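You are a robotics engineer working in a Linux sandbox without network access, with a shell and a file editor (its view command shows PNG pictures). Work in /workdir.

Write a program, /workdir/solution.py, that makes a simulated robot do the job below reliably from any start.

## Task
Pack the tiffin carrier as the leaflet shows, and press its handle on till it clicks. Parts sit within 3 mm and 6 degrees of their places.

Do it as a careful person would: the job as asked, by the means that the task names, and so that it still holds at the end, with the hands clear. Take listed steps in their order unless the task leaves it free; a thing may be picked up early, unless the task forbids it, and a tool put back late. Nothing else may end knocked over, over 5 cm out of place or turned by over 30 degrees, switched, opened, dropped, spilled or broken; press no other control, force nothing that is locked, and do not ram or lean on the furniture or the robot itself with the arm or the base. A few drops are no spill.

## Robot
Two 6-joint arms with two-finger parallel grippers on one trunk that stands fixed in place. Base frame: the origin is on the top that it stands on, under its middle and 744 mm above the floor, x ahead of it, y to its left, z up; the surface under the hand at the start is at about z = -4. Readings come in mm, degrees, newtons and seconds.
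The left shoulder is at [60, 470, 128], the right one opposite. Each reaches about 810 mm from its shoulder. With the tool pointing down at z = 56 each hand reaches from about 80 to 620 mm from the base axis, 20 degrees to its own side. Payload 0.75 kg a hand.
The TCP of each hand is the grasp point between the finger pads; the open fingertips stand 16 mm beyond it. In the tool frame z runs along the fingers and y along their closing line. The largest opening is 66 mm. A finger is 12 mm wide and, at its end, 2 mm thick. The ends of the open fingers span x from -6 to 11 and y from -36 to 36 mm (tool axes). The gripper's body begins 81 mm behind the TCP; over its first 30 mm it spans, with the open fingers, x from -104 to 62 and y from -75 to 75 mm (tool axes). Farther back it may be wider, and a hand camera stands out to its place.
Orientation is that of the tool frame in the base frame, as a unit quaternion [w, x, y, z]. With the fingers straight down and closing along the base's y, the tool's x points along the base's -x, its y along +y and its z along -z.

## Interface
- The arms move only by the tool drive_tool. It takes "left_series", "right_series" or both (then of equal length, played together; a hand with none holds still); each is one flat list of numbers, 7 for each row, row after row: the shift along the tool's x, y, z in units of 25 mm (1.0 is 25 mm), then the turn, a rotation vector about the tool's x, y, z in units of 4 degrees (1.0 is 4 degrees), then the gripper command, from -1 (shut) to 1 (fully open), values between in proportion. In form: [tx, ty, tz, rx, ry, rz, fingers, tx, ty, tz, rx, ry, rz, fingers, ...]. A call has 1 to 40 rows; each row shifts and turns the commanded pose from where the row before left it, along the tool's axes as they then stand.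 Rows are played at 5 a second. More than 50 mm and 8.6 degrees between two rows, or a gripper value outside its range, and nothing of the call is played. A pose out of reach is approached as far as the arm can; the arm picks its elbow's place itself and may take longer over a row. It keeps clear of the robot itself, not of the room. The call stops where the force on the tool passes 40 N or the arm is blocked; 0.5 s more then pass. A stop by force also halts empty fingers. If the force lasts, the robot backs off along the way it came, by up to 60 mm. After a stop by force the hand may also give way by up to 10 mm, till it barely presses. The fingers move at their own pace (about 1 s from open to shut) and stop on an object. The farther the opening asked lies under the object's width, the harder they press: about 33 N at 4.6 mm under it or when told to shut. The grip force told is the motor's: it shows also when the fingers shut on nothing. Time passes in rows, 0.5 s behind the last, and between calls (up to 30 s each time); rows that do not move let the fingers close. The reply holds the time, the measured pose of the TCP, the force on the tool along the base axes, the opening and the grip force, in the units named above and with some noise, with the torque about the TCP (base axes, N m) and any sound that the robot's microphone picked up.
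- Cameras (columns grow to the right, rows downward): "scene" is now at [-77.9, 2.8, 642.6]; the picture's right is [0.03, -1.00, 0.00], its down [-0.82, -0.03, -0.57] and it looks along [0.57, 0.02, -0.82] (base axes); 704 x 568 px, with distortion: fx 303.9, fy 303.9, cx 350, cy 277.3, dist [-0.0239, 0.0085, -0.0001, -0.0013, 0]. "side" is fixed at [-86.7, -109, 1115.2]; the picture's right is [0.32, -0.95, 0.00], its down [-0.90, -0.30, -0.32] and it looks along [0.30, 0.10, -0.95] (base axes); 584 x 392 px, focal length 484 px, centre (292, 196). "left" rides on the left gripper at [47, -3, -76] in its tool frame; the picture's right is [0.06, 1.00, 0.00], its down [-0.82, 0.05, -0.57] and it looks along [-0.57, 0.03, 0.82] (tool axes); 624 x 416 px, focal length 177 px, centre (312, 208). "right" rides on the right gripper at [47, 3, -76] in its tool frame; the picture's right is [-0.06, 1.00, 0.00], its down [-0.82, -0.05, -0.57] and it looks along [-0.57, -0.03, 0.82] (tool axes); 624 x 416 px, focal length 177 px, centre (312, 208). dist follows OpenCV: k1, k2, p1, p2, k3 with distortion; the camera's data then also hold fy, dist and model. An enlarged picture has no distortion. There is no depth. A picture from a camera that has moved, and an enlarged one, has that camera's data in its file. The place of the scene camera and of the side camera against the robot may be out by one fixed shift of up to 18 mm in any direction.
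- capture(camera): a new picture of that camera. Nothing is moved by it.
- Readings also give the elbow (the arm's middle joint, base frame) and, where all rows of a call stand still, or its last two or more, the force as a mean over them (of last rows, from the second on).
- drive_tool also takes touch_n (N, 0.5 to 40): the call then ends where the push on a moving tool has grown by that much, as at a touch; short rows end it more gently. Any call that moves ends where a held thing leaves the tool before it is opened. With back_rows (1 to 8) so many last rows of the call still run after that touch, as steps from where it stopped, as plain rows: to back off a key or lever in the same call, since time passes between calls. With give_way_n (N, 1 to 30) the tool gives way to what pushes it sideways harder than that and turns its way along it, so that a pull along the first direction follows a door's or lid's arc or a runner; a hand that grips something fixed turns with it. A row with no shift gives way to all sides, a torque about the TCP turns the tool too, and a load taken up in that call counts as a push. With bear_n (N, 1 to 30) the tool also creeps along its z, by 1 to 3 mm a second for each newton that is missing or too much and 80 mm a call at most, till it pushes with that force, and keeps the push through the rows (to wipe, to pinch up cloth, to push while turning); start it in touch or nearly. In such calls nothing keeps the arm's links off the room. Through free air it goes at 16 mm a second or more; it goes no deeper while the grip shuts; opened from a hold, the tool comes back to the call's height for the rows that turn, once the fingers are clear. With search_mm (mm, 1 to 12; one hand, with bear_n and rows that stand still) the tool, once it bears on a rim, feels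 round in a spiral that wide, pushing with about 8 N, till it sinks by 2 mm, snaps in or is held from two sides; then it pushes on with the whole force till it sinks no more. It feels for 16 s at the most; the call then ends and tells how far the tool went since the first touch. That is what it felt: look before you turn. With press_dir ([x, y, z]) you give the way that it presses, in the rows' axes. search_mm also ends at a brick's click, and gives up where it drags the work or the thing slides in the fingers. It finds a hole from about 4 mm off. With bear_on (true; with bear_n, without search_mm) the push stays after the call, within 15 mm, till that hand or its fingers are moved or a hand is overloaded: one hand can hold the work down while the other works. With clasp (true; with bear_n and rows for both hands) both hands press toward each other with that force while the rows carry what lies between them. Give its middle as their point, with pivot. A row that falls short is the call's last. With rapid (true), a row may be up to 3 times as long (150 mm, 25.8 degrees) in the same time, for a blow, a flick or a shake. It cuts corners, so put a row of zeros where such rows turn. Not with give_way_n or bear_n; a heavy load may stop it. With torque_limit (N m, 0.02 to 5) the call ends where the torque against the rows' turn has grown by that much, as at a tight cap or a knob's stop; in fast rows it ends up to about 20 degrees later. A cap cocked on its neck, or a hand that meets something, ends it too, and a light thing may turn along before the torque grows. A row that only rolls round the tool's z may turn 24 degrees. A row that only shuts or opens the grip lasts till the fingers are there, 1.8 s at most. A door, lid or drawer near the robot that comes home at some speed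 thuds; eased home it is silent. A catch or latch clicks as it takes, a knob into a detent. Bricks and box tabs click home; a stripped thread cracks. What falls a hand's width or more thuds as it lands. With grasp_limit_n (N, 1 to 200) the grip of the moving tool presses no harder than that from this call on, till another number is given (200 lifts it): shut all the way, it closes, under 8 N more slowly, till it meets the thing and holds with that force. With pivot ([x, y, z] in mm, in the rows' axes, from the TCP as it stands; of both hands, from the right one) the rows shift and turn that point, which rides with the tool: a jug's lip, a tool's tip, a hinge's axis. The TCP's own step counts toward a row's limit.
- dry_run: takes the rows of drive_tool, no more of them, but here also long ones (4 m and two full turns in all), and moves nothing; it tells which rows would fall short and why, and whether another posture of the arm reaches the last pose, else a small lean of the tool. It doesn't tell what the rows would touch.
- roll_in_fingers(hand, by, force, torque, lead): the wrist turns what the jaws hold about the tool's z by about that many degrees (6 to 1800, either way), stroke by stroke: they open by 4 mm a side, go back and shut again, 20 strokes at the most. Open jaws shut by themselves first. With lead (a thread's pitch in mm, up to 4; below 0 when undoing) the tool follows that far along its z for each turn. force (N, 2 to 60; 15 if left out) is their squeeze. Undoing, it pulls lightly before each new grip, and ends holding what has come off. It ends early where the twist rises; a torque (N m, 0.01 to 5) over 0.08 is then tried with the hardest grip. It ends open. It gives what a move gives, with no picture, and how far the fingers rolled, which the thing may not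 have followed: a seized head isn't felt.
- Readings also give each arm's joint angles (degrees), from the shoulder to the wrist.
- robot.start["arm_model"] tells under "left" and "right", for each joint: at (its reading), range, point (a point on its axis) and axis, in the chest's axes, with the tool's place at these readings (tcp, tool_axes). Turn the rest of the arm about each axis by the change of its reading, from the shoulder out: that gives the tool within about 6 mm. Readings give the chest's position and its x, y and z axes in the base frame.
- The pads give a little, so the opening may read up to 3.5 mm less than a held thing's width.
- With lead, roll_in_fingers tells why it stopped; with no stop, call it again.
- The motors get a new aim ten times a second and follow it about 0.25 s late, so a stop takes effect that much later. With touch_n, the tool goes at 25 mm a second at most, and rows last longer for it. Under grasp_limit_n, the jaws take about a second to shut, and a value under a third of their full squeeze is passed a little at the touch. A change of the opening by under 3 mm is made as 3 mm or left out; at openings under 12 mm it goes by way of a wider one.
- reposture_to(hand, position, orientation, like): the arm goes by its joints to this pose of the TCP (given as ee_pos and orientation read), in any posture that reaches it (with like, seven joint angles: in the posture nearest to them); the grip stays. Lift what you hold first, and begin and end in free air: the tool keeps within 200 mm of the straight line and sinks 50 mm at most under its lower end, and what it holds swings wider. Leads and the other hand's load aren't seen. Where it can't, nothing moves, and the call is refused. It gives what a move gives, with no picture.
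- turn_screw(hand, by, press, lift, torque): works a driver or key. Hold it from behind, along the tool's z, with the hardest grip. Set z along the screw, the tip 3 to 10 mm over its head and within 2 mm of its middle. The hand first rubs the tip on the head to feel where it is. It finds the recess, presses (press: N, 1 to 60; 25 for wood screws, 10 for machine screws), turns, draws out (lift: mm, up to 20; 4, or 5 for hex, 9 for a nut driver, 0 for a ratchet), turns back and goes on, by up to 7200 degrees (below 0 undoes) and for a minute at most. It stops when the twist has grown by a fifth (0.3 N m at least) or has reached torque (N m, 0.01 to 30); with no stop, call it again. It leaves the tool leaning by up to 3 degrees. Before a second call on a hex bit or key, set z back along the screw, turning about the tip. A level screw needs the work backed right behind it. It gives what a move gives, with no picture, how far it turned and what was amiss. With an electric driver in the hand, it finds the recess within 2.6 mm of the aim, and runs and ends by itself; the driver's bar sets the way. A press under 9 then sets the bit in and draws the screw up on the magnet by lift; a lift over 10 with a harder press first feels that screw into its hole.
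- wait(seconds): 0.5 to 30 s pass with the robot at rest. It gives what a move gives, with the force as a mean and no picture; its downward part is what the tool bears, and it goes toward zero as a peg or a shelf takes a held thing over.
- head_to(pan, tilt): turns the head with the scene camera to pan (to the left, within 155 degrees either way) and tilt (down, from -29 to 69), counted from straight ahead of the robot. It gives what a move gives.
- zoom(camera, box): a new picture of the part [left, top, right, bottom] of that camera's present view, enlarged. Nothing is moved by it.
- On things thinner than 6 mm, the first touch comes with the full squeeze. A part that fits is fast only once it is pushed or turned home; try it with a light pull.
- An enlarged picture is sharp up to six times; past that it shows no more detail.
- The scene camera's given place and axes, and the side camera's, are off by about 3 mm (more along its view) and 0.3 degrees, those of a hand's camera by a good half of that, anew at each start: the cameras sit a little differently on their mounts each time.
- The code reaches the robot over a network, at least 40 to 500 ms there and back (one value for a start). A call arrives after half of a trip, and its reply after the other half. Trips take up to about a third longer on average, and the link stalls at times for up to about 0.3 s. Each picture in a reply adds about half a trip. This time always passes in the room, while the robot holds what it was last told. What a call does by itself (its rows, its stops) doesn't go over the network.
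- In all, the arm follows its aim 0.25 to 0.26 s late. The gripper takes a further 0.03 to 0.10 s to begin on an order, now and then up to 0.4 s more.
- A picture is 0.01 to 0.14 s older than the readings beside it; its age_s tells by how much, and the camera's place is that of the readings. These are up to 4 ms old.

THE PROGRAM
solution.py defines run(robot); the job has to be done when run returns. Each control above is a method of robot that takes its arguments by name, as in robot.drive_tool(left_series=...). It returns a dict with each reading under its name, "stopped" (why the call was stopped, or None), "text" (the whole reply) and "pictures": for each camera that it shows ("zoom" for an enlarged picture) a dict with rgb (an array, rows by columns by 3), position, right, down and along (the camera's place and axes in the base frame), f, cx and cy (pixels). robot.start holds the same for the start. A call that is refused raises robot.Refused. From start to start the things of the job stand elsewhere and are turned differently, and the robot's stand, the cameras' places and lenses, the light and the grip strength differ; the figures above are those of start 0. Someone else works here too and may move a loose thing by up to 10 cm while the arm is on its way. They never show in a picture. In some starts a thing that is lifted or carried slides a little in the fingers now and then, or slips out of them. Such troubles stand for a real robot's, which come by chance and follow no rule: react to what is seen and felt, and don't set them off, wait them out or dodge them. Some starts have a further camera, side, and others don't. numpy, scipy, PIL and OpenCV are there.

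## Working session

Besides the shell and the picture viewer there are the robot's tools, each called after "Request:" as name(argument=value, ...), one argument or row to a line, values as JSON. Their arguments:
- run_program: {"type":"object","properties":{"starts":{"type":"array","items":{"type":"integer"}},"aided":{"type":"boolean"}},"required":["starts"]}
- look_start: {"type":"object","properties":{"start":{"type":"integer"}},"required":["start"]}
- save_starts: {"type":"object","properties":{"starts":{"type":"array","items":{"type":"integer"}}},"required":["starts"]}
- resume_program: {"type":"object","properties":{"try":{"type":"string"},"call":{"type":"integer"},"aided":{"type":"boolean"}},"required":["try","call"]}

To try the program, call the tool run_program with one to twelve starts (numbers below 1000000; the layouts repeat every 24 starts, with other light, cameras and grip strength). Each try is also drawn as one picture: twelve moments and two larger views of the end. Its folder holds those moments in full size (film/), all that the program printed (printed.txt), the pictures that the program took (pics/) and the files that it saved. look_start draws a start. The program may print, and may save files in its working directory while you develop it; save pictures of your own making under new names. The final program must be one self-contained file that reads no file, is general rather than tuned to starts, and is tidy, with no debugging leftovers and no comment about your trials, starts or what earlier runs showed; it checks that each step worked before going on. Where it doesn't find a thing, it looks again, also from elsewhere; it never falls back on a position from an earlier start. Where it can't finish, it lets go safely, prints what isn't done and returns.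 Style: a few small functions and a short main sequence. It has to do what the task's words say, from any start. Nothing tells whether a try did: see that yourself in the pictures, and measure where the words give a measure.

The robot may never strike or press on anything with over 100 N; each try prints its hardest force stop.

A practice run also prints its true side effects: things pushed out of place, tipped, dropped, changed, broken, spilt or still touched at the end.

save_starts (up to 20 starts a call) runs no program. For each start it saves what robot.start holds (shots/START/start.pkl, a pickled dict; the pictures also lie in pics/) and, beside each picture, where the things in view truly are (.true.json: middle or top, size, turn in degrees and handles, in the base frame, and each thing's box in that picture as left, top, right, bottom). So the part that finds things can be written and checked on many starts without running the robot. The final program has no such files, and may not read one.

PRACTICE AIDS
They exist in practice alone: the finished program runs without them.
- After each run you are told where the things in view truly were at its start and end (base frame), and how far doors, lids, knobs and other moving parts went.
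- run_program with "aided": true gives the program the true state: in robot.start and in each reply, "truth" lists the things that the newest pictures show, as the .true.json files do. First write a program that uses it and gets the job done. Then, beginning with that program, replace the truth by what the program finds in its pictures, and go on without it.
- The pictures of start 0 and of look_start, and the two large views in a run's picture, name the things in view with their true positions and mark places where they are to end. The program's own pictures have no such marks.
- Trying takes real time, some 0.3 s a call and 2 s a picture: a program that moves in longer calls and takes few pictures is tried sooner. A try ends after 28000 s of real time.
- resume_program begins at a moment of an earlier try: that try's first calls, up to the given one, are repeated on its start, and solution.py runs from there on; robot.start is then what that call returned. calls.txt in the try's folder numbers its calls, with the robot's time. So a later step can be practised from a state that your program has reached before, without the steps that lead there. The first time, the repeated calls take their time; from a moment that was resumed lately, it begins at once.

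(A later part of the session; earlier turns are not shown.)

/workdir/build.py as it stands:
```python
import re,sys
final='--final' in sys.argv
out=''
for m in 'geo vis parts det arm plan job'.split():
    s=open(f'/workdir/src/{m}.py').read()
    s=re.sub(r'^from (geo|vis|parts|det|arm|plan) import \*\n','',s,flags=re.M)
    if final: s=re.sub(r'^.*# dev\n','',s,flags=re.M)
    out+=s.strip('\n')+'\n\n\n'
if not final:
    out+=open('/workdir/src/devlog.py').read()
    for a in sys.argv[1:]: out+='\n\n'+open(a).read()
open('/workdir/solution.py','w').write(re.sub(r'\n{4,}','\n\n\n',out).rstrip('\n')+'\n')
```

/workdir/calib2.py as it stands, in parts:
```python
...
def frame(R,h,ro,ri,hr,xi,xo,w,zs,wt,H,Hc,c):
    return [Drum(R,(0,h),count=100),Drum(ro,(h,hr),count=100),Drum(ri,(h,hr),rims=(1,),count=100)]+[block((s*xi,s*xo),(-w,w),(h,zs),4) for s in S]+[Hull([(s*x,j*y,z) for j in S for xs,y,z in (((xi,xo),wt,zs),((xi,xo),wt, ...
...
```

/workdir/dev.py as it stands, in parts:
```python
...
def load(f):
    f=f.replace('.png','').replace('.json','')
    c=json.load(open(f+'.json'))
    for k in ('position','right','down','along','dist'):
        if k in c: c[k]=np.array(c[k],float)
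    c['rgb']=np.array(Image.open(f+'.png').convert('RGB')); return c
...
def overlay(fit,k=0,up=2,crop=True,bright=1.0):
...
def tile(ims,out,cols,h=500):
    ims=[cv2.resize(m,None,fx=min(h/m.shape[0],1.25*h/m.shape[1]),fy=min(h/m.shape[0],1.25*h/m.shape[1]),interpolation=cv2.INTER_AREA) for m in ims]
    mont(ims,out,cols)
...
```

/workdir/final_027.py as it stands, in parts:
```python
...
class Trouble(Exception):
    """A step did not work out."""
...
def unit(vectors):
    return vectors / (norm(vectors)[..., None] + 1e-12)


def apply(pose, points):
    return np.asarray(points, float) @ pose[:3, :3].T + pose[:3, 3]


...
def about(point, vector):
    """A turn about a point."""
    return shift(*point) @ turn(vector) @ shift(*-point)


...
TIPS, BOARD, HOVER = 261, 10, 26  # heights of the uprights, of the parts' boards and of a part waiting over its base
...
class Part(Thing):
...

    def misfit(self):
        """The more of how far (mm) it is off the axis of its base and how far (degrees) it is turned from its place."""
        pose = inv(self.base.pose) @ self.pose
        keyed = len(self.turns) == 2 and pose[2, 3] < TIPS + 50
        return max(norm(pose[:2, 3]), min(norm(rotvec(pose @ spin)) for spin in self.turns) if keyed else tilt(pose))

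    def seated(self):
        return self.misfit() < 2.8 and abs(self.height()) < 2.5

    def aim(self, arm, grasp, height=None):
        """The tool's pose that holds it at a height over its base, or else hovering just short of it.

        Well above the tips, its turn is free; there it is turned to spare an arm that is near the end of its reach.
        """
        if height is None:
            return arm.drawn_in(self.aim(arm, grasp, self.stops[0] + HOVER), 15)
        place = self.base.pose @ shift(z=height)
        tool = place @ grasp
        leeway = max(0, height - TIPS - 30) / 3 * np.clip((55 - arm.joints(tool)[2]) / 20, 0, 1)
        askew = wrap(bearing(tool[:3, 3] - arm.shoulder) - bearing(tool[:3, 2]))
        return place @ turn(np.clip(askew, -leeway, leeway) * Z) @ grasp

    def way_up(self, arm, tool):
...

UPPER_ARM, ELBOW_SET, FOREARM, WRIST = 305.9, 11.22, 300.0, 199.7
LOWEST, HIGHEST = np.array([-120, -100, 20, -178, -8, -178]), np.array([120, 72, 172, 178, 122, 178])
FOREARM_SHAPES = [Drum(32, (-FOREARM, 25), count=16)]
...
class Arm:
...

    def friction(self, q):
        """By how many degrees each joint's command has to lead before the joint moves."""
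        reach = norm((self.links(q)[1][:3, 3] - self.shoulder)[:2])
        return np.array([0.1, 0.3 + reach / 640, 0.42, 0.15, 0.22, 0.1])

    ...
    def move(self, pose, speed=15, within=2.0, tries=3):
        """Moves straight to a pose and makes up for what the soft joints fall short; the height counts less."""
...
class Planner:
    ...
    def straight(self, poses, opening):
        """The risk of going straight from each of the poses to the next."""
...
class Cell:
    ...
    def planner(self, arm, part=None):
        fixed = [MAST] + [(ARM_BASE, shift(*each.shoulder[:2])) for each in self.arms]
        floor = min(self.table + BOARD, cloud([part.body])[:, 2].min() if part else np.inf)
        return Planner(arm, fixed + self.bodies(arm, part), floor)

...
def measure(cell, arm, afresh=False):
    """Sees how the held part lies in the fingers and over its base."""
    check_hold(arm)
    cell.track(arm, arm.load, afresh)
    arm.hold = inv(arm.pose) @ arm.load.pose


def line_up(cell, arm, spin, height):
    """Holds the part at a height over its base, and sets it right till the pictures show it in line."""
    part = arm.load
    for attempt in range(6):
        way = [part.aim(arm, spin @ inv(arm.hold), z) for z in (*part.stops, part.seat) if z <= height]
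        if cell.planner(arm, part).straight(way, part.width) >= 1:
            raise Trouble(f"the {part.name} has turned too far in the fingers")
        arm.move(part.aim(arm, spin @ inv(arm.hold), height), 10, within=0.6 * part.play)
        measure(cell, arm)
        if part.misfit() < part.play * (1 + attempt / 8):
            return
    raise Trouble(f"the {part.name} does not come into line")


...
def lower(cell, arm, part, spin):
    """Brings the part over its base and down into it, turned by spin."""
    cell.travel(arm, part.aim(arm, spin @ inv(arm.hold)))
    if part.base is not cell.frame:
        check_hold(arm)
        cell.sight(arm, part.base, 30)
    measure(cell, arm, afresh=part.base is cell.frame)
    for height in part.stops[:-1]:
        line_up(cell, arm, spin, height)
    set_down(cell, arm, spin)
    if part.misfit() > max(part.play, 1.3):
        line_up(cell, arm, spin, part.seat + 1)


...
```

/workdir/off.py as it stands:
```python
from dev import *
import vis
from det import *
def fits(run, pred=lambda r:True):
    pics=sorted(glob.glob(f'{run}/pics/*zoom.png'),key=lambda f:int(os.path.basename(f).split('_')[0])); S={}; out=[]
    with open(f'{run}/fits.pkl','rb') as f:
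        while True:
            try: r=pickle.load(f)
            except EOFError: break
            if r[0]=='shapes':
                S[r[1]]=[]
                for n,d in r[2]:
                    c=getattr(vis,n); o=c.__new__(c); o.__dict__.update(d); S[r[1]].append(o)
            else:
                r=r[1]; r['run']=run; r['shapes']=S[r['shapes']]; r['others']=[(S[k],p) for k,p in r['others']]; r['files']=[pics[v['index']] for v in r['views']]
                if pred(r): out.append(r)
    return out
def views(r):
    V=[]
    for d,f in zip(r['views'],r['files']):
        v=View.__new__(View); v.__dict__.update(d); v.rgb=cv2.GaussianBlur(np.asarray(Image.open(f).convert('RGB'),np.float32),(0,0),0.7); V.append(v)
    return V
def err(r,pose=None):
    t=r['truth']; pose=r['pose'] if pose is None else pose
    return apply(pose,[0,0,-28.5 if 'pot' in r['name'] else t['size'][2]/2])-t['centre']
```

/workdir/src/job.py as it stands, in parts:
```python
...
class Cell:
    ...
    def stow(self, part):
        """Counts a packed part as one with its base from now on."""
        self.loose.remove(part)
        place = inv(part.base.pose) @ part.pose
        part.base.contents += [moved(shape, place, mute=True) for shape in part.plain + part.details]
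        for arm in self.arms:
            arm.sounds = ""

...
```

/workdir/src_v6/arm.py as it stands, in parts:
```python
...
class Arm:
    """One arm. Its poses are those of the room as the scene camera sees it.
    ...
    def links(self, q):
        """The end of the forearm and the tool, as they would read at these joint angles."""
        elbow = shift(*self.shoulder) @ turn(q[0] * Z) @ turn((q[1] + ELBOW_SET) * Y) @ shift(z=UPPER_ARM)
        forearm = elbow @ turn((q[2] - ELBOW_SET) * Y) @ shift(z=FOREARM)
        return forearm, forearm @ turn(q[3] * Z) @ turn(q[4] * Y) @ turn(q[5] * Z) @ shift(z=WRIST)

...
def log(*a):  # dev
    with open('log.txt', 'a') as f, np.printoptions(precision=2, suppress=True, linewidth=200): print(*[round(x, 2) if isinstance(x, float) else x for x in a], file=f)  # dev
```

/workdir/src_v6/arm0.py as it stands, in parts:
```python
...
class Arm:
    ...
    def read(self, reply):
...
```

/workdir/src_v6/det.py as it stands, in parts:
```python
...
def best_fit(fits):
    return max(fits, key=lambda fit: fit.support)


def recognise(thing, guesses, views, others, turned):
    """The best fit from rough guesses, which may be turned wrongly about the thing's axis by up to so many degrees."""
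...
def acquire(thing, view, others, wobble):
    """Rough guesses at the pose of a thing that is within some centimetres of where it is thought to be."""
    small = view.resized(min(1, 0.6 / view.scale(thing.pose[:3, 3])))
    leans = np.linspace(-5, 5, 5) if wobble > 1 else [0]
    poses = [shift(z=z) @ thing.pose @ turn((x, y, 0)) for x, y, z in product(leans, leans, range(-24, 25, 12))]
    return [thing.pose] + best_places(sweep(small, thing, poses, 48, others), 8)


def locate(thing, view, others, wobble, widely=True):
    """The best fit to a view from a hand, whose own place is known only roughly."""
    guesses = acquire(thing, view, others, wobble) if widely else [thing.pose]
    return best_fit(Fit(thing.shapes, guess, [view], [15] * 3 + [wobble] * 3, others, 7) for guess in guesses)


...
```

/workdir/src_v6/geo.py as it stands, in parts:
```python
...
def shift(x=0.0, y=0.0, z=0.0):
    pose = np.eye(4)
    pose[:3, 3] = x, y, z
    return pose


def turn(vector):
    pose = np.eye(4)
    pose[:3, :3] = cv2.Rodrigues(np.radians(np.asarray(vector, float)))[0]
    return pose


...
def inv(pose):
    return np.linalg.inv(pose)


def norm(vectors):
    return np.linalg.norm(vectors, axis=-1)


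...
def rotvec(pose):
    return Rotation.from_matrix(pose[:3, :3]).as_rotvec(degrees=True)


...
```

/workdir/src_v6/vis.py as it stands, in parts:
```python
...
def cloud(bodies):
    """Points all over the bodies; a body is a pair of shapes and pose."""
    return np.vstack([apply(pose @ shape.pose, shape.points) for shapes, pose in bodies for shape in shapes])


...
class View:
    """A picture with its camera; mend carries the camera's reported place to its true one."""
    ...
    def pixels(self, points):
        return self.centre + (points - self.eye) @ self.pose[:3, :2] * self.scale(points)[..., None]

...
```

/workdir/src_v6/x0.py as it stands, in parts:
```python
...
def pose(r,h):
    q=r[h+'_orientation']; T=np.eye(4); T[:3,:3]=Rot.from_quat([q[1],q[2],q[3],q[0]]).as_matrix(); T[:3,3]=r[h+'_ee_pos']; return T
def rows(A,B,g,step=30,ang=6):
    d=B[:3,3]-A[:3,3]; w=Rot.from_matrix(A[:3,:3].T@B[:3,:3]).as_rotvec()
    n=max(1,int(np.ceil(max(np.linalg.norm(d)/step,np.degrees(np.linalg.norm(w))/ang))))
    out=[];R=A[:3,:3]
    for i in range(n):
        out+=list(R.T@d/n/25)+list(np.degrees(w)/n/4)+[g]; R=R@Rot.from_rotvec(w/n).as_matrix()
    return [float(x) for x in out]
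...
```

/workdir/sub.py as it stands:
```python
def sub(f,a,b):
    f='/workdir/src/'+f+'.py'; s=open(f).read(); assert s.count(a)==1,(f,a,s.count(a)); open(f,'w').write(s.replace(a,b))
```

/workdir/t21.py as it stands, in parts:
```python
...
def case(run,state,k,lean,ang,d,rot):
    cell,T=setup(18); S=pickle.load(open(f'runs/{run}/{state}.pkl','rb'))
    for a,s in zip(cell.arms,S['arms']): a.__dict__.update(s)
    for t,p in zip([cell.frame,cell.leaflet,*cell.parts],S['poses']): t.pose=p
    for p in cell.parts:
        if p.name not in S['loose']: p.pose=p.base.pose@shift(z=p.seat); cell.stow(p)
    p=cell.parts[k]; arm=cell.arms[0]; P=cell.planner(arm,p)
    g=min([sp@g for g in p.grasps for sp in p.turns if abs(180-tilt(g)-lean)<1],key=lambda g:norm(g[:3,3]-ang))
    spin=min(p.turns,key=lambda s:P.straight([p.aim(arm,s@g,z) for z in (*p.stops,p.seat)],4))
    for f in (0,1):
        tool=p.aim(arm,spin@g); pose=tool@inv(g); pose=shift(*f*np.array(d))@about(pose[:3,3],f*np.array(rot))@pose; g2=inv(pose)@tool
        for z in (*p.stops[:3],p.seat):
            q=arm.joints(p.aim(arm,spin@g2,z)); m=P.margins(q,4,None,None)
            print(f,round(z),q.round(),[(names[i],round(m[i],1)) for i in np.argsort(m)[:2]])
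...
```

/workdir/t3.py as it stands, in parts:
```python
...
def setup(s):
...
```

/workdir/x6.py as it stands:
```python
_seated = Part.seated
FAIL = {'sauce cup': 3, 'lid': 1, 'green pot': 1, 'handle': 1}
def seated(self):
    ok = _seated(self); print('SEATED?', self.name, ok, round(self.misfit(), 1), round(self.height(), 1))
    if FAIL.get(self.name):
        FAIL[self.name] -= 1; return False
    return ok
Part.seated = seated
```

View /workdir/runs/027_start123/film.png

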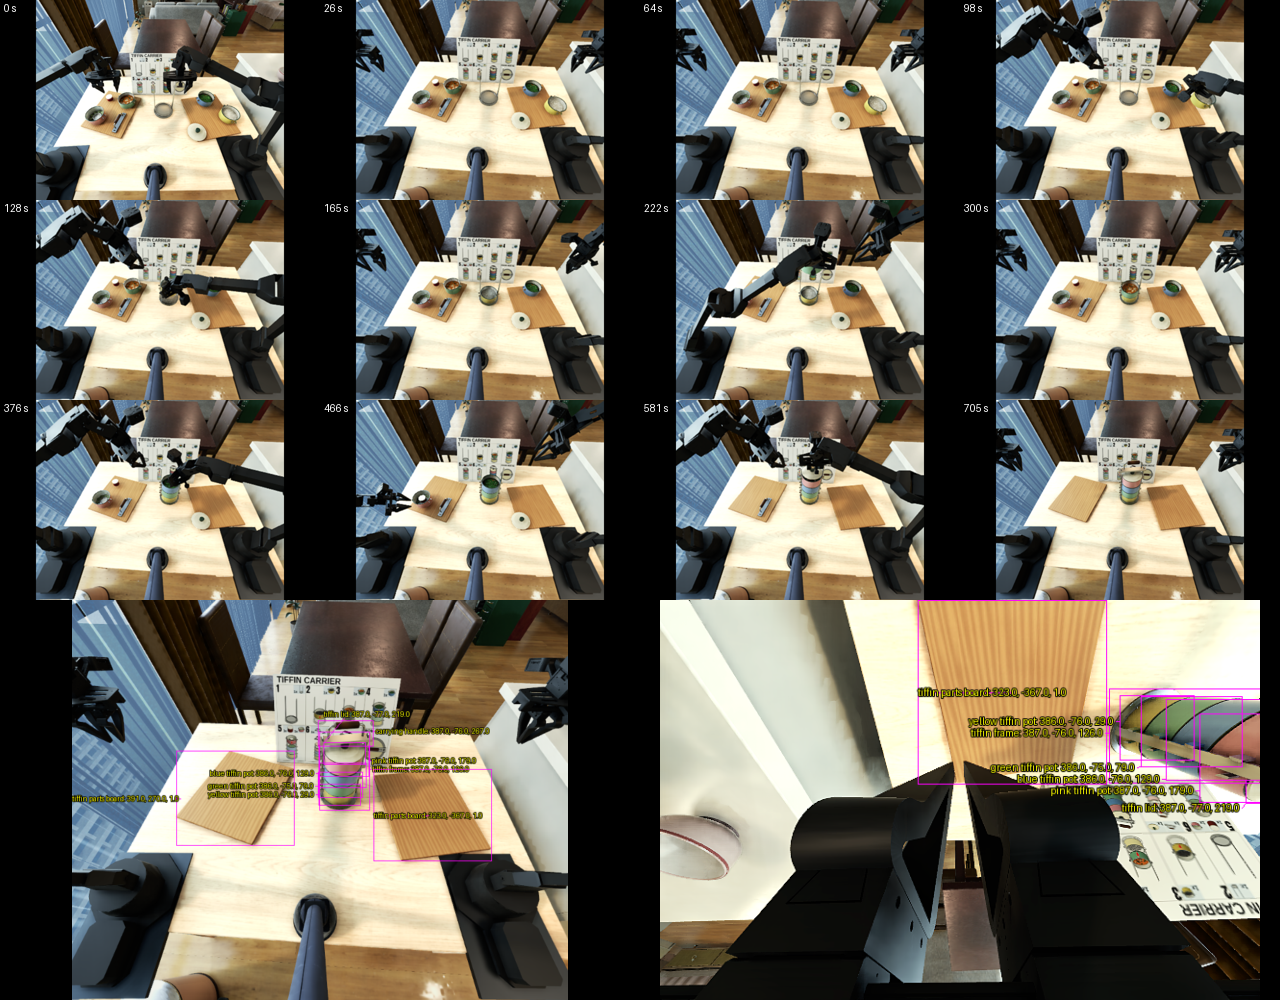

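```bash
cd /workdir && cat > cs.py <<'E'
import sys,glob
r=sys.argv[1]; L=[l.split() for l in open(f'runs/{r}/calls.txt')]
n=0;out='';last=0
for l in L:
    t=float(l[1]); k=l[3][0]
    if k in 'zc': n+=1
    if t-last>7: out+=f'\n[{l[0]} t{t:.0f} pic{n}] '
    out+=k; last=t
print(out)
E
python3 cs.py 027_start123; ls runs/027_start123/pics | sed -n 7,14p
```

```text
ddddhczzz
[10 t20 pic5] zzzzzz
[16 t38 pic11] zzdz
[20 t51 pic13] ddz
[23 t64 pic14] dzzzz
[28 t76 pic18] dz
[30 t86 pic19] dzdzdddzzz
[40 t106 pic24] dzzdzzddzzdddzzddzzdddzzdzzddzzdzzdddzzdd
[81 t165 pic44] ddzzzzdz
[89 t186 pic49] dzdzdddzzz
[99 t205 pic54] dzzddzzdddzzdddzzdddddddddddzzzz
[131 t267 pic66] dz
[133 t279 pic67] ddzdzzzdd
[142 t300 pic71] dzzzz
[147 t310 pic75] dz
[149 t317 pic76] dzdzdddzzzdzzdddzzdddzzddzzddzzddzzdzzddddzzddzzddzzzz
[203 t396 pic103] dzdzdddd
[211 t418 pic105] dzzzdzzdddzzdddzzdzzdddzzdzzzz
[241 t456 pic122] dz
[243 t466 pic123] dzdzddddzzz
[254 t488 pic128] dzzdddzzdzzdddzzdddzzdzzdddzzddzzzz
[289 t541 pic146] dz
[291 t552 pic147] dzdzdddzzz
[301 t572 pic152] dzzddzzddzzdzzdddzzddzzzzdz
[328 t619 pic167] dzdzdddzzzdzzzdddzzzdzzzdddzzzddzzzzdzdzddddddddddddd
000_side.json
000_side.png
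007_scene.json
007_scene.png
008_zoom.json
008_zoom.png
009_zoom.json
009_zoom.png
```

```bash
cd /workdir && ls runs/027_start123/pics | grep png | sed -n 56,76p | tr '\n' ' '; cat mont.py | head -12; F=$(ls runs/027_start123/pics/*png | awk -F/ '{n=substr($NF,1,3)+0; if (n>=105 && n<=141) print}'); python3 mont.py a.png 5 0.5 $F
```

```text
118_zoom.png 119_zoom.png 120_zoom.png 122_zoom.png 123_zoom.png 127_zoom.png 128_zoom.png 132_zoom.png 133_zoom.png 138_zoom.png 139_zoom.png 153_zoom.png 154_zoom.png 155_zoom.png 156_zoom.png 158_zoom.png 162_zoom.png 164_zoom.png 165_zoom.png 166_zoom.png 171_zoom.png import sys
from PIL import Image
def mont(files,out,cols=3,scale=1.0):
    ims=[Image.open(f).convert('RGB') if isinstance(f,str) else Image.fromarray(f) for f in files]
    ims=[m.resize((int(m.width*scale),int(m.height*scale)),Image.LANCZOS) for m in ims]
    w=max(m.width for m in ims);h=max(m.height for m in ims)
    rows=(len(ims)+cols-1)//cols
    W=Image.new('RGB',(w*cols,h*rows))
    for i,m in enumerate(ims): W.paste(m,(w*(i%cols),h*(i//cols)))
    W.save(out)
if __name__=='__main__':
    mont(sys.argv[4:],sys.argv[1],int(sys.argv[2]),float(sys.argv[3]))
```

View /workdir/a.png

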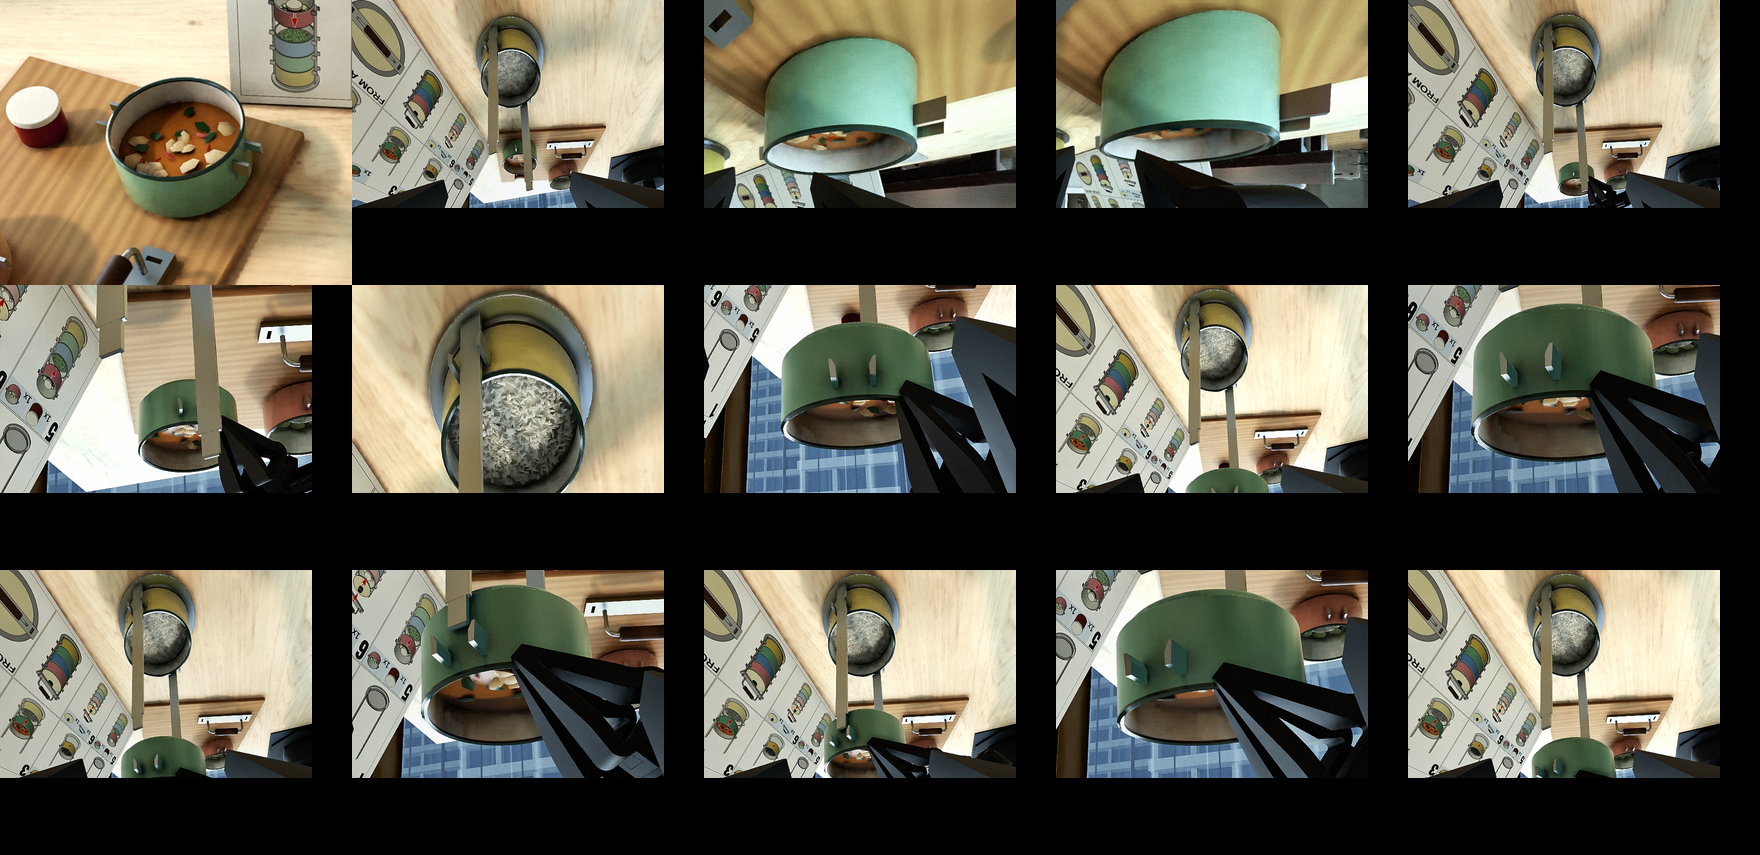

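```bash
cd /workdir && cat > r1.py <<'E'
from t3 import *
from PIL import Image
def V(r,n):
    d=json.load(open(f'runs/{r}/pics/{n:03d}_zoom.json')); d=d.get('camera',d); d['rgb']=np.array(Image.open(f'runs/{r}/pics/{n:03d}_zoom.png').convert('RGB')); return d
if __name__=='__main__': print({k:v for k,v in V('027_start123',127).items() if k!='rgb'})
E
python3 r1.py; cat dev.py | head -40
```

```text
{'position': [294.2, -312.2, 414.7], 'right': [-0.9364, 0.3497, -0.031], 'down': [0.0776, 0.2924, 0.9531], 'along': [0.3424, 0.8901, -0.3009], 'f': 932.4, 'cx': 280.4, 'cy': 326.5, 'age_s': 0.035}
import json,glob,pickle,os,cv2,numpy as np
from PIL import Image
from mont import mont
np.set_printoptions(precision=2,suppress=True,linewidth=200)
def load(f):
    f=f.replace('.png','').replace('.json','')
    c=json.load(open(f+'.json'))
    for k in ('position','right','down','along','dist'):
        if k in c: c[k]=np.array(c[k],float)
    c['rgb']=np.array(Image.open(f+'.png').convert('RGB')); return c
def proj(c,P):
    d=np.asarray(P,float)-c['position']; z=d@c['along']
    return np.stack([c['cx']+c['f']*(d@c['right'])/z,c['cy']+c['f']*(d@c['down'])/z],-1)
import sys; sys.path.insert(0,'/workdir/src')
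def overlay(fit,k=0,up=2,crop=True,bright=1.0):
    o=fit.outlines[k]; v=o.view
    from geo import apply
    px=v.pixels(apply(fit.pose,o.local))+o.aside[:,None]*o.normal
    im=cv2.resize((255*(np.clip(v.rgb,0,255)/255)**bright).astype(np.uint8),None,fx=up,fy=up,interpolation=cv2.INTER_CUBIC)
    for p,s in zip(px,o.sure):
        q=((p+0.5)*up-0.5)*16
        cv2.circle(im,(int(q[0]),int(q[1])),18,(0,255,0) if s>0.4 else (255,0,0),-1,cv2.LINE_AA,4)
    if crop:
        a=np.maximum(0,px.min(0)*up-25).astype(int); b=(px.max(0)*up+25).astype(int); im=im[a[1]:b[1],a[0]:b[0]]
    return np.ascontiguousarray(im)
def tile(ims,out,cols,h=500):
    ims=[cv2.resize(m,None,fx=min(h/m.shape[0],1.25*h/m.shape[1]),fy=min(h/m.shape[0],1.25*h/m.shape[1]),interpolation=cv2.INTER_AREA) for m in ims]
    mont(ims,out,cols)
def plot(series,title='',w=400,h=300):
    im=np.full((h,w,3),255,np.uint8); A=np.vstack([np.c_[x,y] for x,y in series]); lo,hi=A.min(0),A.max(0)+1e-9
    f=lambda p:((p-lo)/(hi-lo)*[w-50,-(h-40)]+[45,h-20]).astype(np.int32)
    for k in range(5):
        v=lo+(hi-lo)*k/4; p=f(v); cv2.line(im,(45,p[1]),(w,p[1]),(220,220,220)); cv2.putText(im,'%.2f'%v[1],(0,p[1]+4),0,.4,(0,0,0)); cv2.putText(im,'%.1f'%v[0],(p[0]-20,h-4),0,.4,(0,0,0))
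    for (x,y),c in zip(series,[(200,0,0),(0,0,220),(0,150,0),(0,0,0),(200,120,0),(160,0,160)]):
        P=f(np.c_[x,y]); cv2.polylines(im,[P],False,c,1,cv2.LINE_AA)
        for p in P: cv2.circle(im,tuple(int(v) for v in p),1,c,-1)
    cv2.putText(im,title,(60,14),0,.5,(0,0,0)); return im
```

```bash
cd /workdir && cat > r2.py <<'E'
from t3 import *
r='runs/027_start123/pics/%03d_zoom.png'
cell,T=setup(3); cell.frame.pose=shift(380,-71,-4.5)@turn(-83*Z)
y=cell.parts[0]; y.pose=y.base.pose@shift(z=y.seat); cell.stow(y); p=cell.parts[1]; ims=[]
for n in (122,127,132,138):
    near,whole=View(load(r%n)),View(load(r%(n+1)))
    F=locate(cell.frame,whole,[],3); fits=[]
    for z in (290,320,350):
        p.pose=F.pose@shift(z=z)
        fits.append(recognise(p,acquire(p,near,[(cell.frame.shapes,F.pose)],3),[near],[(cell.frame.shapes,F.pose)],30))
    f=best_fit(fits); rel=inv(F.pose)@f.pose
    print(n,round(F.support,2),F.pose[:3,3],round(f.support,2),rel[:3,3],rotvec(rel),near.pixels(cloud([(p.shapes,f.pose)])).min(0),near.size-near.pixels(cloud([(p.shapes,f.pose)])).max(0)); ims.append(overlay(f)[::-1,::-1])
tile(ims,'a.png',4,330)
E
OMP_NUM_THREADS=1 python3 r2.py; sed -n 99,131p runs/027_start123/calls.txt | awk '{printf "%s:%s%s ",$1,$2,substr($4,1,1)}'
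```

```text
122 0.5 [397.05 -69.51   1.69] 0.66 [  8.71 -15.89 342.12] [  2.44   6.12 -23.05] [153.74  93.86] [156.1   92.05]
127 0.49 [396.9  -70.08   1.79] 0.6 [ 20.48 -11.97 321.59] [  1.87   4.64 -11.96] [127.31  61.34] [120.35  69.23]
132 0.45 [396.94 -69.49   1.4 ] 0.53 [ 14.81  -8.47 283.85] [ 2.93  1.67 -2.63] [138.07  51.11] [134.28  71.65]
138 0.47 [396.9  -70.5    1.84] 0.55 [ 13.95 -12.1  319.51] [ 2.32  0.84 -0.83] [120.42  64.22] [118.05  72.33]
99:205.2d 100:205.5z 101:205.8z 102:210.2d 103:211.3d 104:211.6z 105:211.9z 106:214.4d 107:215.5d 108:216.6d 109:216.8z 110:217.2z 111:219.3d 112:220.4d 113:221.8d 114:222.0z 115:222.3z 116:224.8d 117:226.7d 118:228.1d 119:230.2d 120:231.5d 121:238.2d 122:240.2d 123:241.7d 124:244.9d 125:250.7d 126:255.6d 127:255.8z 128:256.2z 129:256.5z 130:258.2z 131:266.6d 
```

```bash
cd /workdir; cat > el.py <<'E'
from t3 import *
A=Arm.__new__(Arm); A.shoulder=np.zeros(3); rows=[]
for f in sorted(sum((glob.glob(f'runs/{a}*/drives.pkl') for a in sys.argv[1:]),[])):
    h=open(f,'rb')
    while True:
        try: d=pickle.load(h)
        except EOFError: break
        q=d['aims'][-1]; rows.append((q[2],d['end'][2],(A.links(d['end'])[1]-A.links(q)[1])[:3,3],f.split('/')[1],d['load'],len(d['aims'])))
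rows.sort(key=lambda r:r[0])
for r in rows[:14]: print('%.1f %.1f'%r[:2],r[2].round(1),*r[3:])
for lo,hi in ((0,25),(25,30),(30,35),(35,40),(40,50),(50,70),(70,200)):
    m=np.array([norm(r[2]) for r in rows if lo<=r[0]<hi and r[5]<12]); len(m) and print(lo,hi,len(m),np.percentile(m,[50,90,100]).round(1))
E
OMP_NUM_THREADS=1 python3 el.py 016 017 018 019 021 023 024 025 026
```

```text
24.0 23.8 [ 0.2 -0.4 -0.4] 026_start42 green pot 3
25.5 22.9 [-0.   0.1  5.1] 023_start59 green pot 5
25.5 28.6 [  1.3  -2.5 -17.7] 023_start59 green pot 5
25.5 25.8 [ 0.6 -0.5 -4.4] 023_start59 green pot 3
25.7 25.2 [ 0.1 -1.3 -0.6] 023_start59 green pot 8
25.7 22.9 [-2.1  3.4 19.2] 023_start59 green pot 4
26.1 26.3 [ 0.  -1.3 -6.9] 023_start59 green pot 3
26.3 28.4 [-1.  -0.7 -3.4] 023_start59 pink pot 3
26.3 24.9 [ 0.8 -1.2 -2. ] 023_start59 pink pot 3
26.3 27.1 [-1.1  1.5  5.7] 023_start59 pink pot 3
26.5 26.5 [0.3 2.7 8. ] 023_start53 handle 6
26.5 25.1 [-1.6  1.4 10. ] 023_start53 handle 4
26.5 27.4 [ 2.2 -0.9 -9.3] 023_start53 handle 4
27.0 28.6 [ 0.3 -0.6 -4.7] 026_start42 green pot 3
0 25 1 [0.6 0.6 0.6]
25 30 44 [ 3.4  8.4 19.6]
30 35 74 [2.2 5.6 7.7]
35 40 152 [1.8 3.8 8.4]
40 50 571 [ 2.   4.5 10.1]
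50 70 1659 [ 1.9  4.6 26.4]
70 200 3217 [ 1.5  3.6 14.9]
```

```bash
cd /workdir && cat >> el.py <<'E'
import collections
M=collections.defaultdict(dict)
for r in rows:
    if r[0]<42: M[r[4]].setdefault(r[3].replace('_start',':'),round(r[0]))
for k,v in M.items(): print(k,' '.join(f'{a}={b}' for a,b in v.items()))
E
OMP_NUM_THREADS=1 python3 el.py 019 021 023 024 025 026 | tail -6; for s in 114 121; do python3 cs.py 027_start$s | tail -5; done
```

```text
handle 023:53=27 023:65=39 025:53=39 021:65=39 021:53=39 023:37=41 026:27=41 026:37=41
blue pot 019:1=28 026:110=29 021:70=33 021:55=33 021:58=34 019:15=38 024:104=39 021:63=40
yellow pot 021:70=33 021:63=36 024:111=38 024:106=38 021:58=39 021:55=39 019:15=40 023:55=41 025:55=42
sauce cup 023:53=33 021:53=34 024:101=34 025:53=38
lid 021:63=34 019:14=35 025:103=36 021:70=38 019:15=38 024:111=38 021:52=39 024:110=40 023:66=40 024:104=40 023:42=41
None 021:70=39
[238 t364 pic125] dzzdddzzddzzdddzzdzzdddzzdzzdddzzddzzzz
[277 t411 pic145] dz
[279 t420 pic146] dzdzdddzzzdzzdddzzdddzzdzzdddzzddzzzzdz
[318 t477 pic166] dzdzdddzzzdzzzdddzzzdddzzzdddzzzdddzzzdddzzzdddzzzdddzzzdddddddzzzzdz
[387 t563 pic200] dzdzdddzzzdzzzdddzzzdddzzzdddzzzdddzzzdzzzdddzzzddzzzzdzdzddddddddddd
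[229 t360 pic126] dzdzdddzzz
[239 t381 pic131] ddzzdddzzddzzddzzdddzzdzzdddzzddzzzzdz
[277 t438 pic150] dzdzdddzzz
[287 t458 pic155] dzzdddzzdzzdddzzdddzzdzzdddzzddzzzzdzdzdzdddzzz
[334 t530 pic179] dzzzdddzzzdddzzzdddzzzdddzzzdddzzzdddzzzddzzzddddddzzzzdzdzdzddddzzzdzzzddzzzdzzzdddzzzddzzzzdzdzddddddddddd
```

```bash
cd /workdir && cat > hl.py <<'E'
import re,sys,glob,numpy as np
num=lambda l:[np.array(x.split(),float) for x in re.findall(r'\[([-\d. e+]*)\]',l)]
N=[];E=[]
for r in sorted(sum((glob.glob(f'runs/{p}*') for p in sys.argv[1:]),[])):
    for seg in open(r+'/log.txt').read().split('===== ')[1:]:
        if not seg.startswith('handle') or 'inhand' not in seg: continue
        mv=None;out=[]
        for l in seg.split('   push')[0].split('\n'):
            if l.startswith('   move'): mv=num(l)
            if l.startswith('  misfit'): mf=num(l)
            if l.startswith('  inhand'): ih=num(l); out.append((np.linalg.norm(mf[0][:2]),np.linalg.norm(mf[1]),np.linalg.norm(mv[0][:2]),np.linalg.norm(mv[1]),np.linalg.norm(ih[1][:2]),np.linalg.norm(ih[2]),mv[0][2]))
        out=out[1:]; N.append(len(out)); E+=out[1:]
        if len(out)>3: print(r[5:],' | '.join('%.1f %.1f m %.1f %.1f h %.1f %.1f z%.0f'%o for o in out[1:]))
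print(np.bincount(N)); print(np.percentile(E,[50,90],axis=0).round(2))
E
python3 hl.py 019 021 023 024 025 026
```

```text
024_start100 1.4 0.4 m 1.6 0.3 h 0.2 0.1 z-5 | 6.3 3.4 m 0.3 0.3 h 6.0 3.2 z1 | 2.3 0.3 m 2.9 0.3 h 0.6 0.1 z6 | 0.7 0.2 m 0.2 0.2 h 0.7 0.2 z-1
024_start106 1.8 0.2 m 0.8 0.2 h 0.9 0.1 z2 | 1.2 0.5 m 0.7 0.5 h 0.3 0.0 z-3 | 1.1 0.4 m 1.3 0.3 h 0.7 0.1 z1
025_start55 1.2 0.5 m 1.6 0.3 h 0.8 0.2 z0 | 1.4 0.3 m 1.5 0.6 h 1.1 0.3 z-0 | 1.8 0.7 m 1.4 0.4 h 0.4 0.4 z-1 | 0.6 0.6 m 0.3 0.5 h 0.6 0.1 z-1
026_start27 1.3 0.2 m 0.6 0.3 h 0.8 0.2 z-1 | 1.1 0.7 m 1.0 0.6 h 0.4 0.3 z-5 | 0.4 0.2 m 0.3 0.1 h 0.1 0.1 z-0
026_start37 1.7 0.3 m 1.4 0.2 h 0.5 0.1 z1 | 1.6 0.6 m 1.4 0.4 h 0.2 0.2 z3 | 1.0 0.4 m 0.4 0.3 h 0.6 0.1 z0
[ 1 15 18  6  3  2]
[[0.85 0.41 0.68 0.34 0.38 0.14 0.  ]
 [1.76 0.64 1.53 0.55 0.94 0.38 1.73]]
```

```bash
cd /workdir && cp -r src src_v7 && cat > e3.py <<'E'
from sub import sub
sub('arm', "UPPER_ARM, ELBOW_SET, FOREARM, WRIST = 305.9, 11.22, 300.0, 199.7", "UPPER_ARM, ELBOW_SET, FOREARM, WRIST, EASY_REACH = 305.9, 11.22, 300.0, 199.7, 590")
sub('arm', "-100, 20, -178", "-100, 23, -178")
sub('arm', '''    def friction(self, q):''', '''    def spared(self, pose, pivot, leeway):
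        """A pose turned about a pivot, by up to leeway degrees, so that the arm is not stretched out."""
        wrist = apply(pose @ inv(self.skew), -WRIST * Z)
        inward = apply(self.shift, self.shoulder) - wrist
        lever = np.cross(wrist - pivot, unit(inward))
        needed = np.degrees((norm(inward) - EASY_REACH) / norm(lever))
        return about(pivot, np.clip(needed, 0, leeway) * unit(lever)) @ pose

    def friction(self, q):''')
sub('parts', '''    def misfit(self):
        """The more of how far (mm) it is off the axis of its base and how far (degrees) it is turned from its place."""
        pose = inv(self.base.pose) @ self.pose
        keyed = len(self.turns) == 2 and pose[2, 3] < TIPS + 50
''', '''    def misfit(self, place):
        """The more of how far (mm) it is off the axis of a place and how far (degrees) it is turned from it."""
        pose, keyed = inv(place) @ self.pose, len(self.turns) == 2
''')
sub('parts', "self.misfit() < 2.8", "self.misfit(self.base.pose) < 2.8")
sub('parts', '''        Well above the tips, its turn is free; there it is turned to spare an arm that is near the end of its reach.
''', '''        Well above the tips, its turn is free; there it is turned to spare an arm that is near the end of its reach.
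        It may also slant a little there, which is left out of the plans and so kept for when it shifts in the fingers.
''')
sub('parts', '''        return place @ turn(np.clip(askew, -leeway, leeway) * Z) @ grasp
''', '''        tool = place @ turn(np.clip(askew, -leeway, leeway) * Z) @ grasp
        slant = np.interp(height - TIPS, (15, 30), (0, 4)) if arm.load is self else 0
        return arm.spared(tool, apply(self.base.pose, TIPS * Z), slant)
''')
sub('job', '''    for attempt in range(6):
        way = [part.aim(arm, spin @ inv(arm.hold), z) for z in (*part.stops, part.seat) if z <= height]
        if cell.planner(arm, part).straight(way, part.width) >= 1:
            raise Trouble(f"the {part.name} has turned too far in the fingers")
        arm.move(part.aim(arm, spin @ inv(arm.hold), height), 10, within=0.6 * part.play)
        measure(cell, arm)
        if part.misfit() < part.play * (1 + attempt / 8):
            return
''', '''    for play in part.play * np.linspace(1, 1.6, 7):
        way = [part.aim(arm, spin @ inv(arm.hold), z) for z in (height, *part.stops, part.seat) if z <= height]
        if cell.planner(arm, part).straight(way, part.width) >= 1:
            raise Trouble(f"the {part.name} has turned too far in the fingers")
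        arm.move(way[0], 10, within=0.7 * play, tries=5)
        measure(cell, arm)
        if part.misfit(part.aim(arm, spin @ inv(arm.hold), height) @ arm.hold) < play:
            return
''')
sub('job', "if part.misfit() > max", "if part.misfit(part.base.pose) > max")
E
python3 e3.py; sed -i 's/self.misfit()/self.misfit(self.base.pose)/' x6.py; sed -i 's/    for f in (0,1):/    arm.load=p\n    for f in (0,1,2):/; s/print(f,round(z),q.round(),.*/print(f,round(z),q.round(),(inv(p.base.pose)@p.aim(arm,spin@g2,z)@inv(spin@g2))[:3,3],rotvec(inv(p.base.pose)@p.aim(arm,spin@g2,z)@inv(spin@g2)))/; s/(\*p.stops\[:3\],p.seat)/p.stops[:3]/' t21.py; export OMP_NUM_THREADS=1; python3 t21.py | tail -n +2; (python3 t3.py 0 1 2 3 4 5 7 > a.txt & python3 t3.py 9 11 13 17 18 22 23 > b.txt; wait); cat a.txt b.txt | sed 's/ [0-9]\+s//g'
```

```text
0 325 [-66.  32.  40.  21.  58. -25.] [  0.  -0. 325.] [ -0.     0.   -11.33]
0 291 [-69.  37.  38.  33.  61. -41.] [ -0.09  -0.06 291.  ] [ 0.11 -0.17 -0.13]
0 251 [-69.  35.  49.  36.  54. -47.] [  0.   0. 251.] [ 0. -0. -0.]
1 325 [-66.  33.  38.  20.  61. -19.] [ -2.21  -1.19 324.95] [  1.27  -1.86 -12.2 ]
1 291 [-68.  37.  38.  30.  62. -34.] [ -1.35  -0.79 290.96] [ 1.55 -2.55 -1.78]
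1 251 [-68.  39.  41.  31.  61. -37.] [  0.   0. 251.] [-0. -0.  0.]
2 325 [-65.  36.  31.  18.  67. -13.] [ -3.7   -1.96 324.86] [  2.11  -3.1  -12.73]
2 291 [-67.  43.  25.  27.  71. -25.] [ -1.58  -0.91 290.94] [ 1.79 -2.99 -1.97]
2 251 [-67.  45.  29.  28.  70. -28.] [  0.   0. 251.] [0. 0. 0.]
0 325 [-64.  32.  38.  12.  62. -15.] [ -1.41  -0.73 324.98] [  0.78  -1.19 -11.76]
0 291 [-66.  36.  38.  23.  63. -30.] [ -0.63  -0.36 290.99] [ 0.7 -1.2 -0.7]
0 251 [-67.  35.  47.  25.  57. -34.] [ -0.   0. 251.] [0. 0. 0.]
1 325 [-63.  33.  36.  10.  64. -12.] [ -3.84  -1.95 324.85] [  2.11  -3.24 -12.39]
1 291 [-66.  36.  36.  20.  64. -27.] [ -1.68  -0.92 290.94] [ 1.8  -3.18 -1.64]
1 251 [-66.  38.  39.  21.  63. -29.] [  0.   0. 251.] [ 0. -0. -0.]
2 325 [-63.  41.  19.   7.  76.  -9.] [ -3.87  -1.94 324.85] [  2.11  -3.27 -12.29]
2 291 [-65.  43.  23.  16.  73. -22.] [ -1.71  -0.92 290.94] [ 1.8  -3.25 -1.5 ]
2 251 [-65.  43.  28.  17.  71. -24.] [  0.   0. 251.] [-0.  0. -0.]
0 yell 0.67 L42 | gree 0.53 L48 | blue 0.29 L36 | sauc 0.33 L0 | pink 0.46 L36 | lid 0.25 L50 | hand 0.25 L33
1 yell 0.41 L48 | gree 0.58 L48 | blue 0.47 L36 | sauc 0.38 L0 | pink 0.30 L36 | lid 0.32 L50 | hand 0.26 L33
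2 yell 0.48 L42 | gree 0.52 L48 | blue 0.32 L36 | sauc 0.34 L0 | pink 0.45 L42 | lid 0.32 L40 | hand 0.30 L47
3 yell 0.50 L36 | gree 0.58 L54 | blue 0.27 L36 | sauc 0.32 L0 | pink 0.73 L48 | lid 0.24 L30 | hand 0.31 L52
4 yell 0.49 L36 | gree 0.64 L48 | blue 0.29 L36 | sauc 0.33 L0 | pink 0.40 L48 | lid 0.30 L20 | hand 0.70 L94
5 yell 0.50 L42 | gree 0.59 L54 | blue 0.25 L36 | sauc 0.79 L20 | pink 0.45 L54 | lid 0.25 L30 | hand 0.31 L52
7 yell 1.03/9.00 L48 | gree 0.44 L42 | blue 0.44 L48 | sauc 0.37 L0 | pink 0.27 L36 | lid 0.39 L50 | hand 0.29 L33
9 yell 0.76 L42 | gree 0.50 L48 | blue 0.38 L36 | sauc 0.34 L0 | pink 0.39 L36 | lid 0.30 L50 | hand 0.23 L33
11 yell 0.43 L36 | gree 0.73 L54 | blue 0.33 L36 | sauc 0.33 L0 | pink 0.83 L48 | lid 0.26 L30 | hand 0.33 L52
13 yell 0.44 L36 | gree 0.67 L54 | blue 0.31 L36 | sauc 0.33 L0 | pink 1.43/9.00 L48 | lid 0.31 L30 | hand 0.43 L52
17 yell 0.42 L36 | gree 0.76 L48 | blue 0.29 L36 | sauc 0.35 L0 | pink 0.84 L54 | lid 0.24 L40 | hand 0.41 L47
18 yell 0.37 L48 | gree 0.86 L54 | blue 0.32 L36 | sauc 0.32 L0 | pink 0.58 L54 | lid 0.23 L40 | hand 0.35 L52
22 yell 0.39 L48 | gree 0.39 L42 | blue 0.57 L42 | sauc 0.33 L0 | pink 0.51 L42 | lid 0.41 L50 | hand 0.38 L85
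23 yell 0.46 L36 | gree 0.68 L42 | blue 0.30 L36 | sauc 0.36 L0 | pink 0.96/9.00 L48 | lid 0.25 L40 | hand 0.28 L47
```

```bash
cd /workdir && python3 build.py
```

```text
(no output)
```

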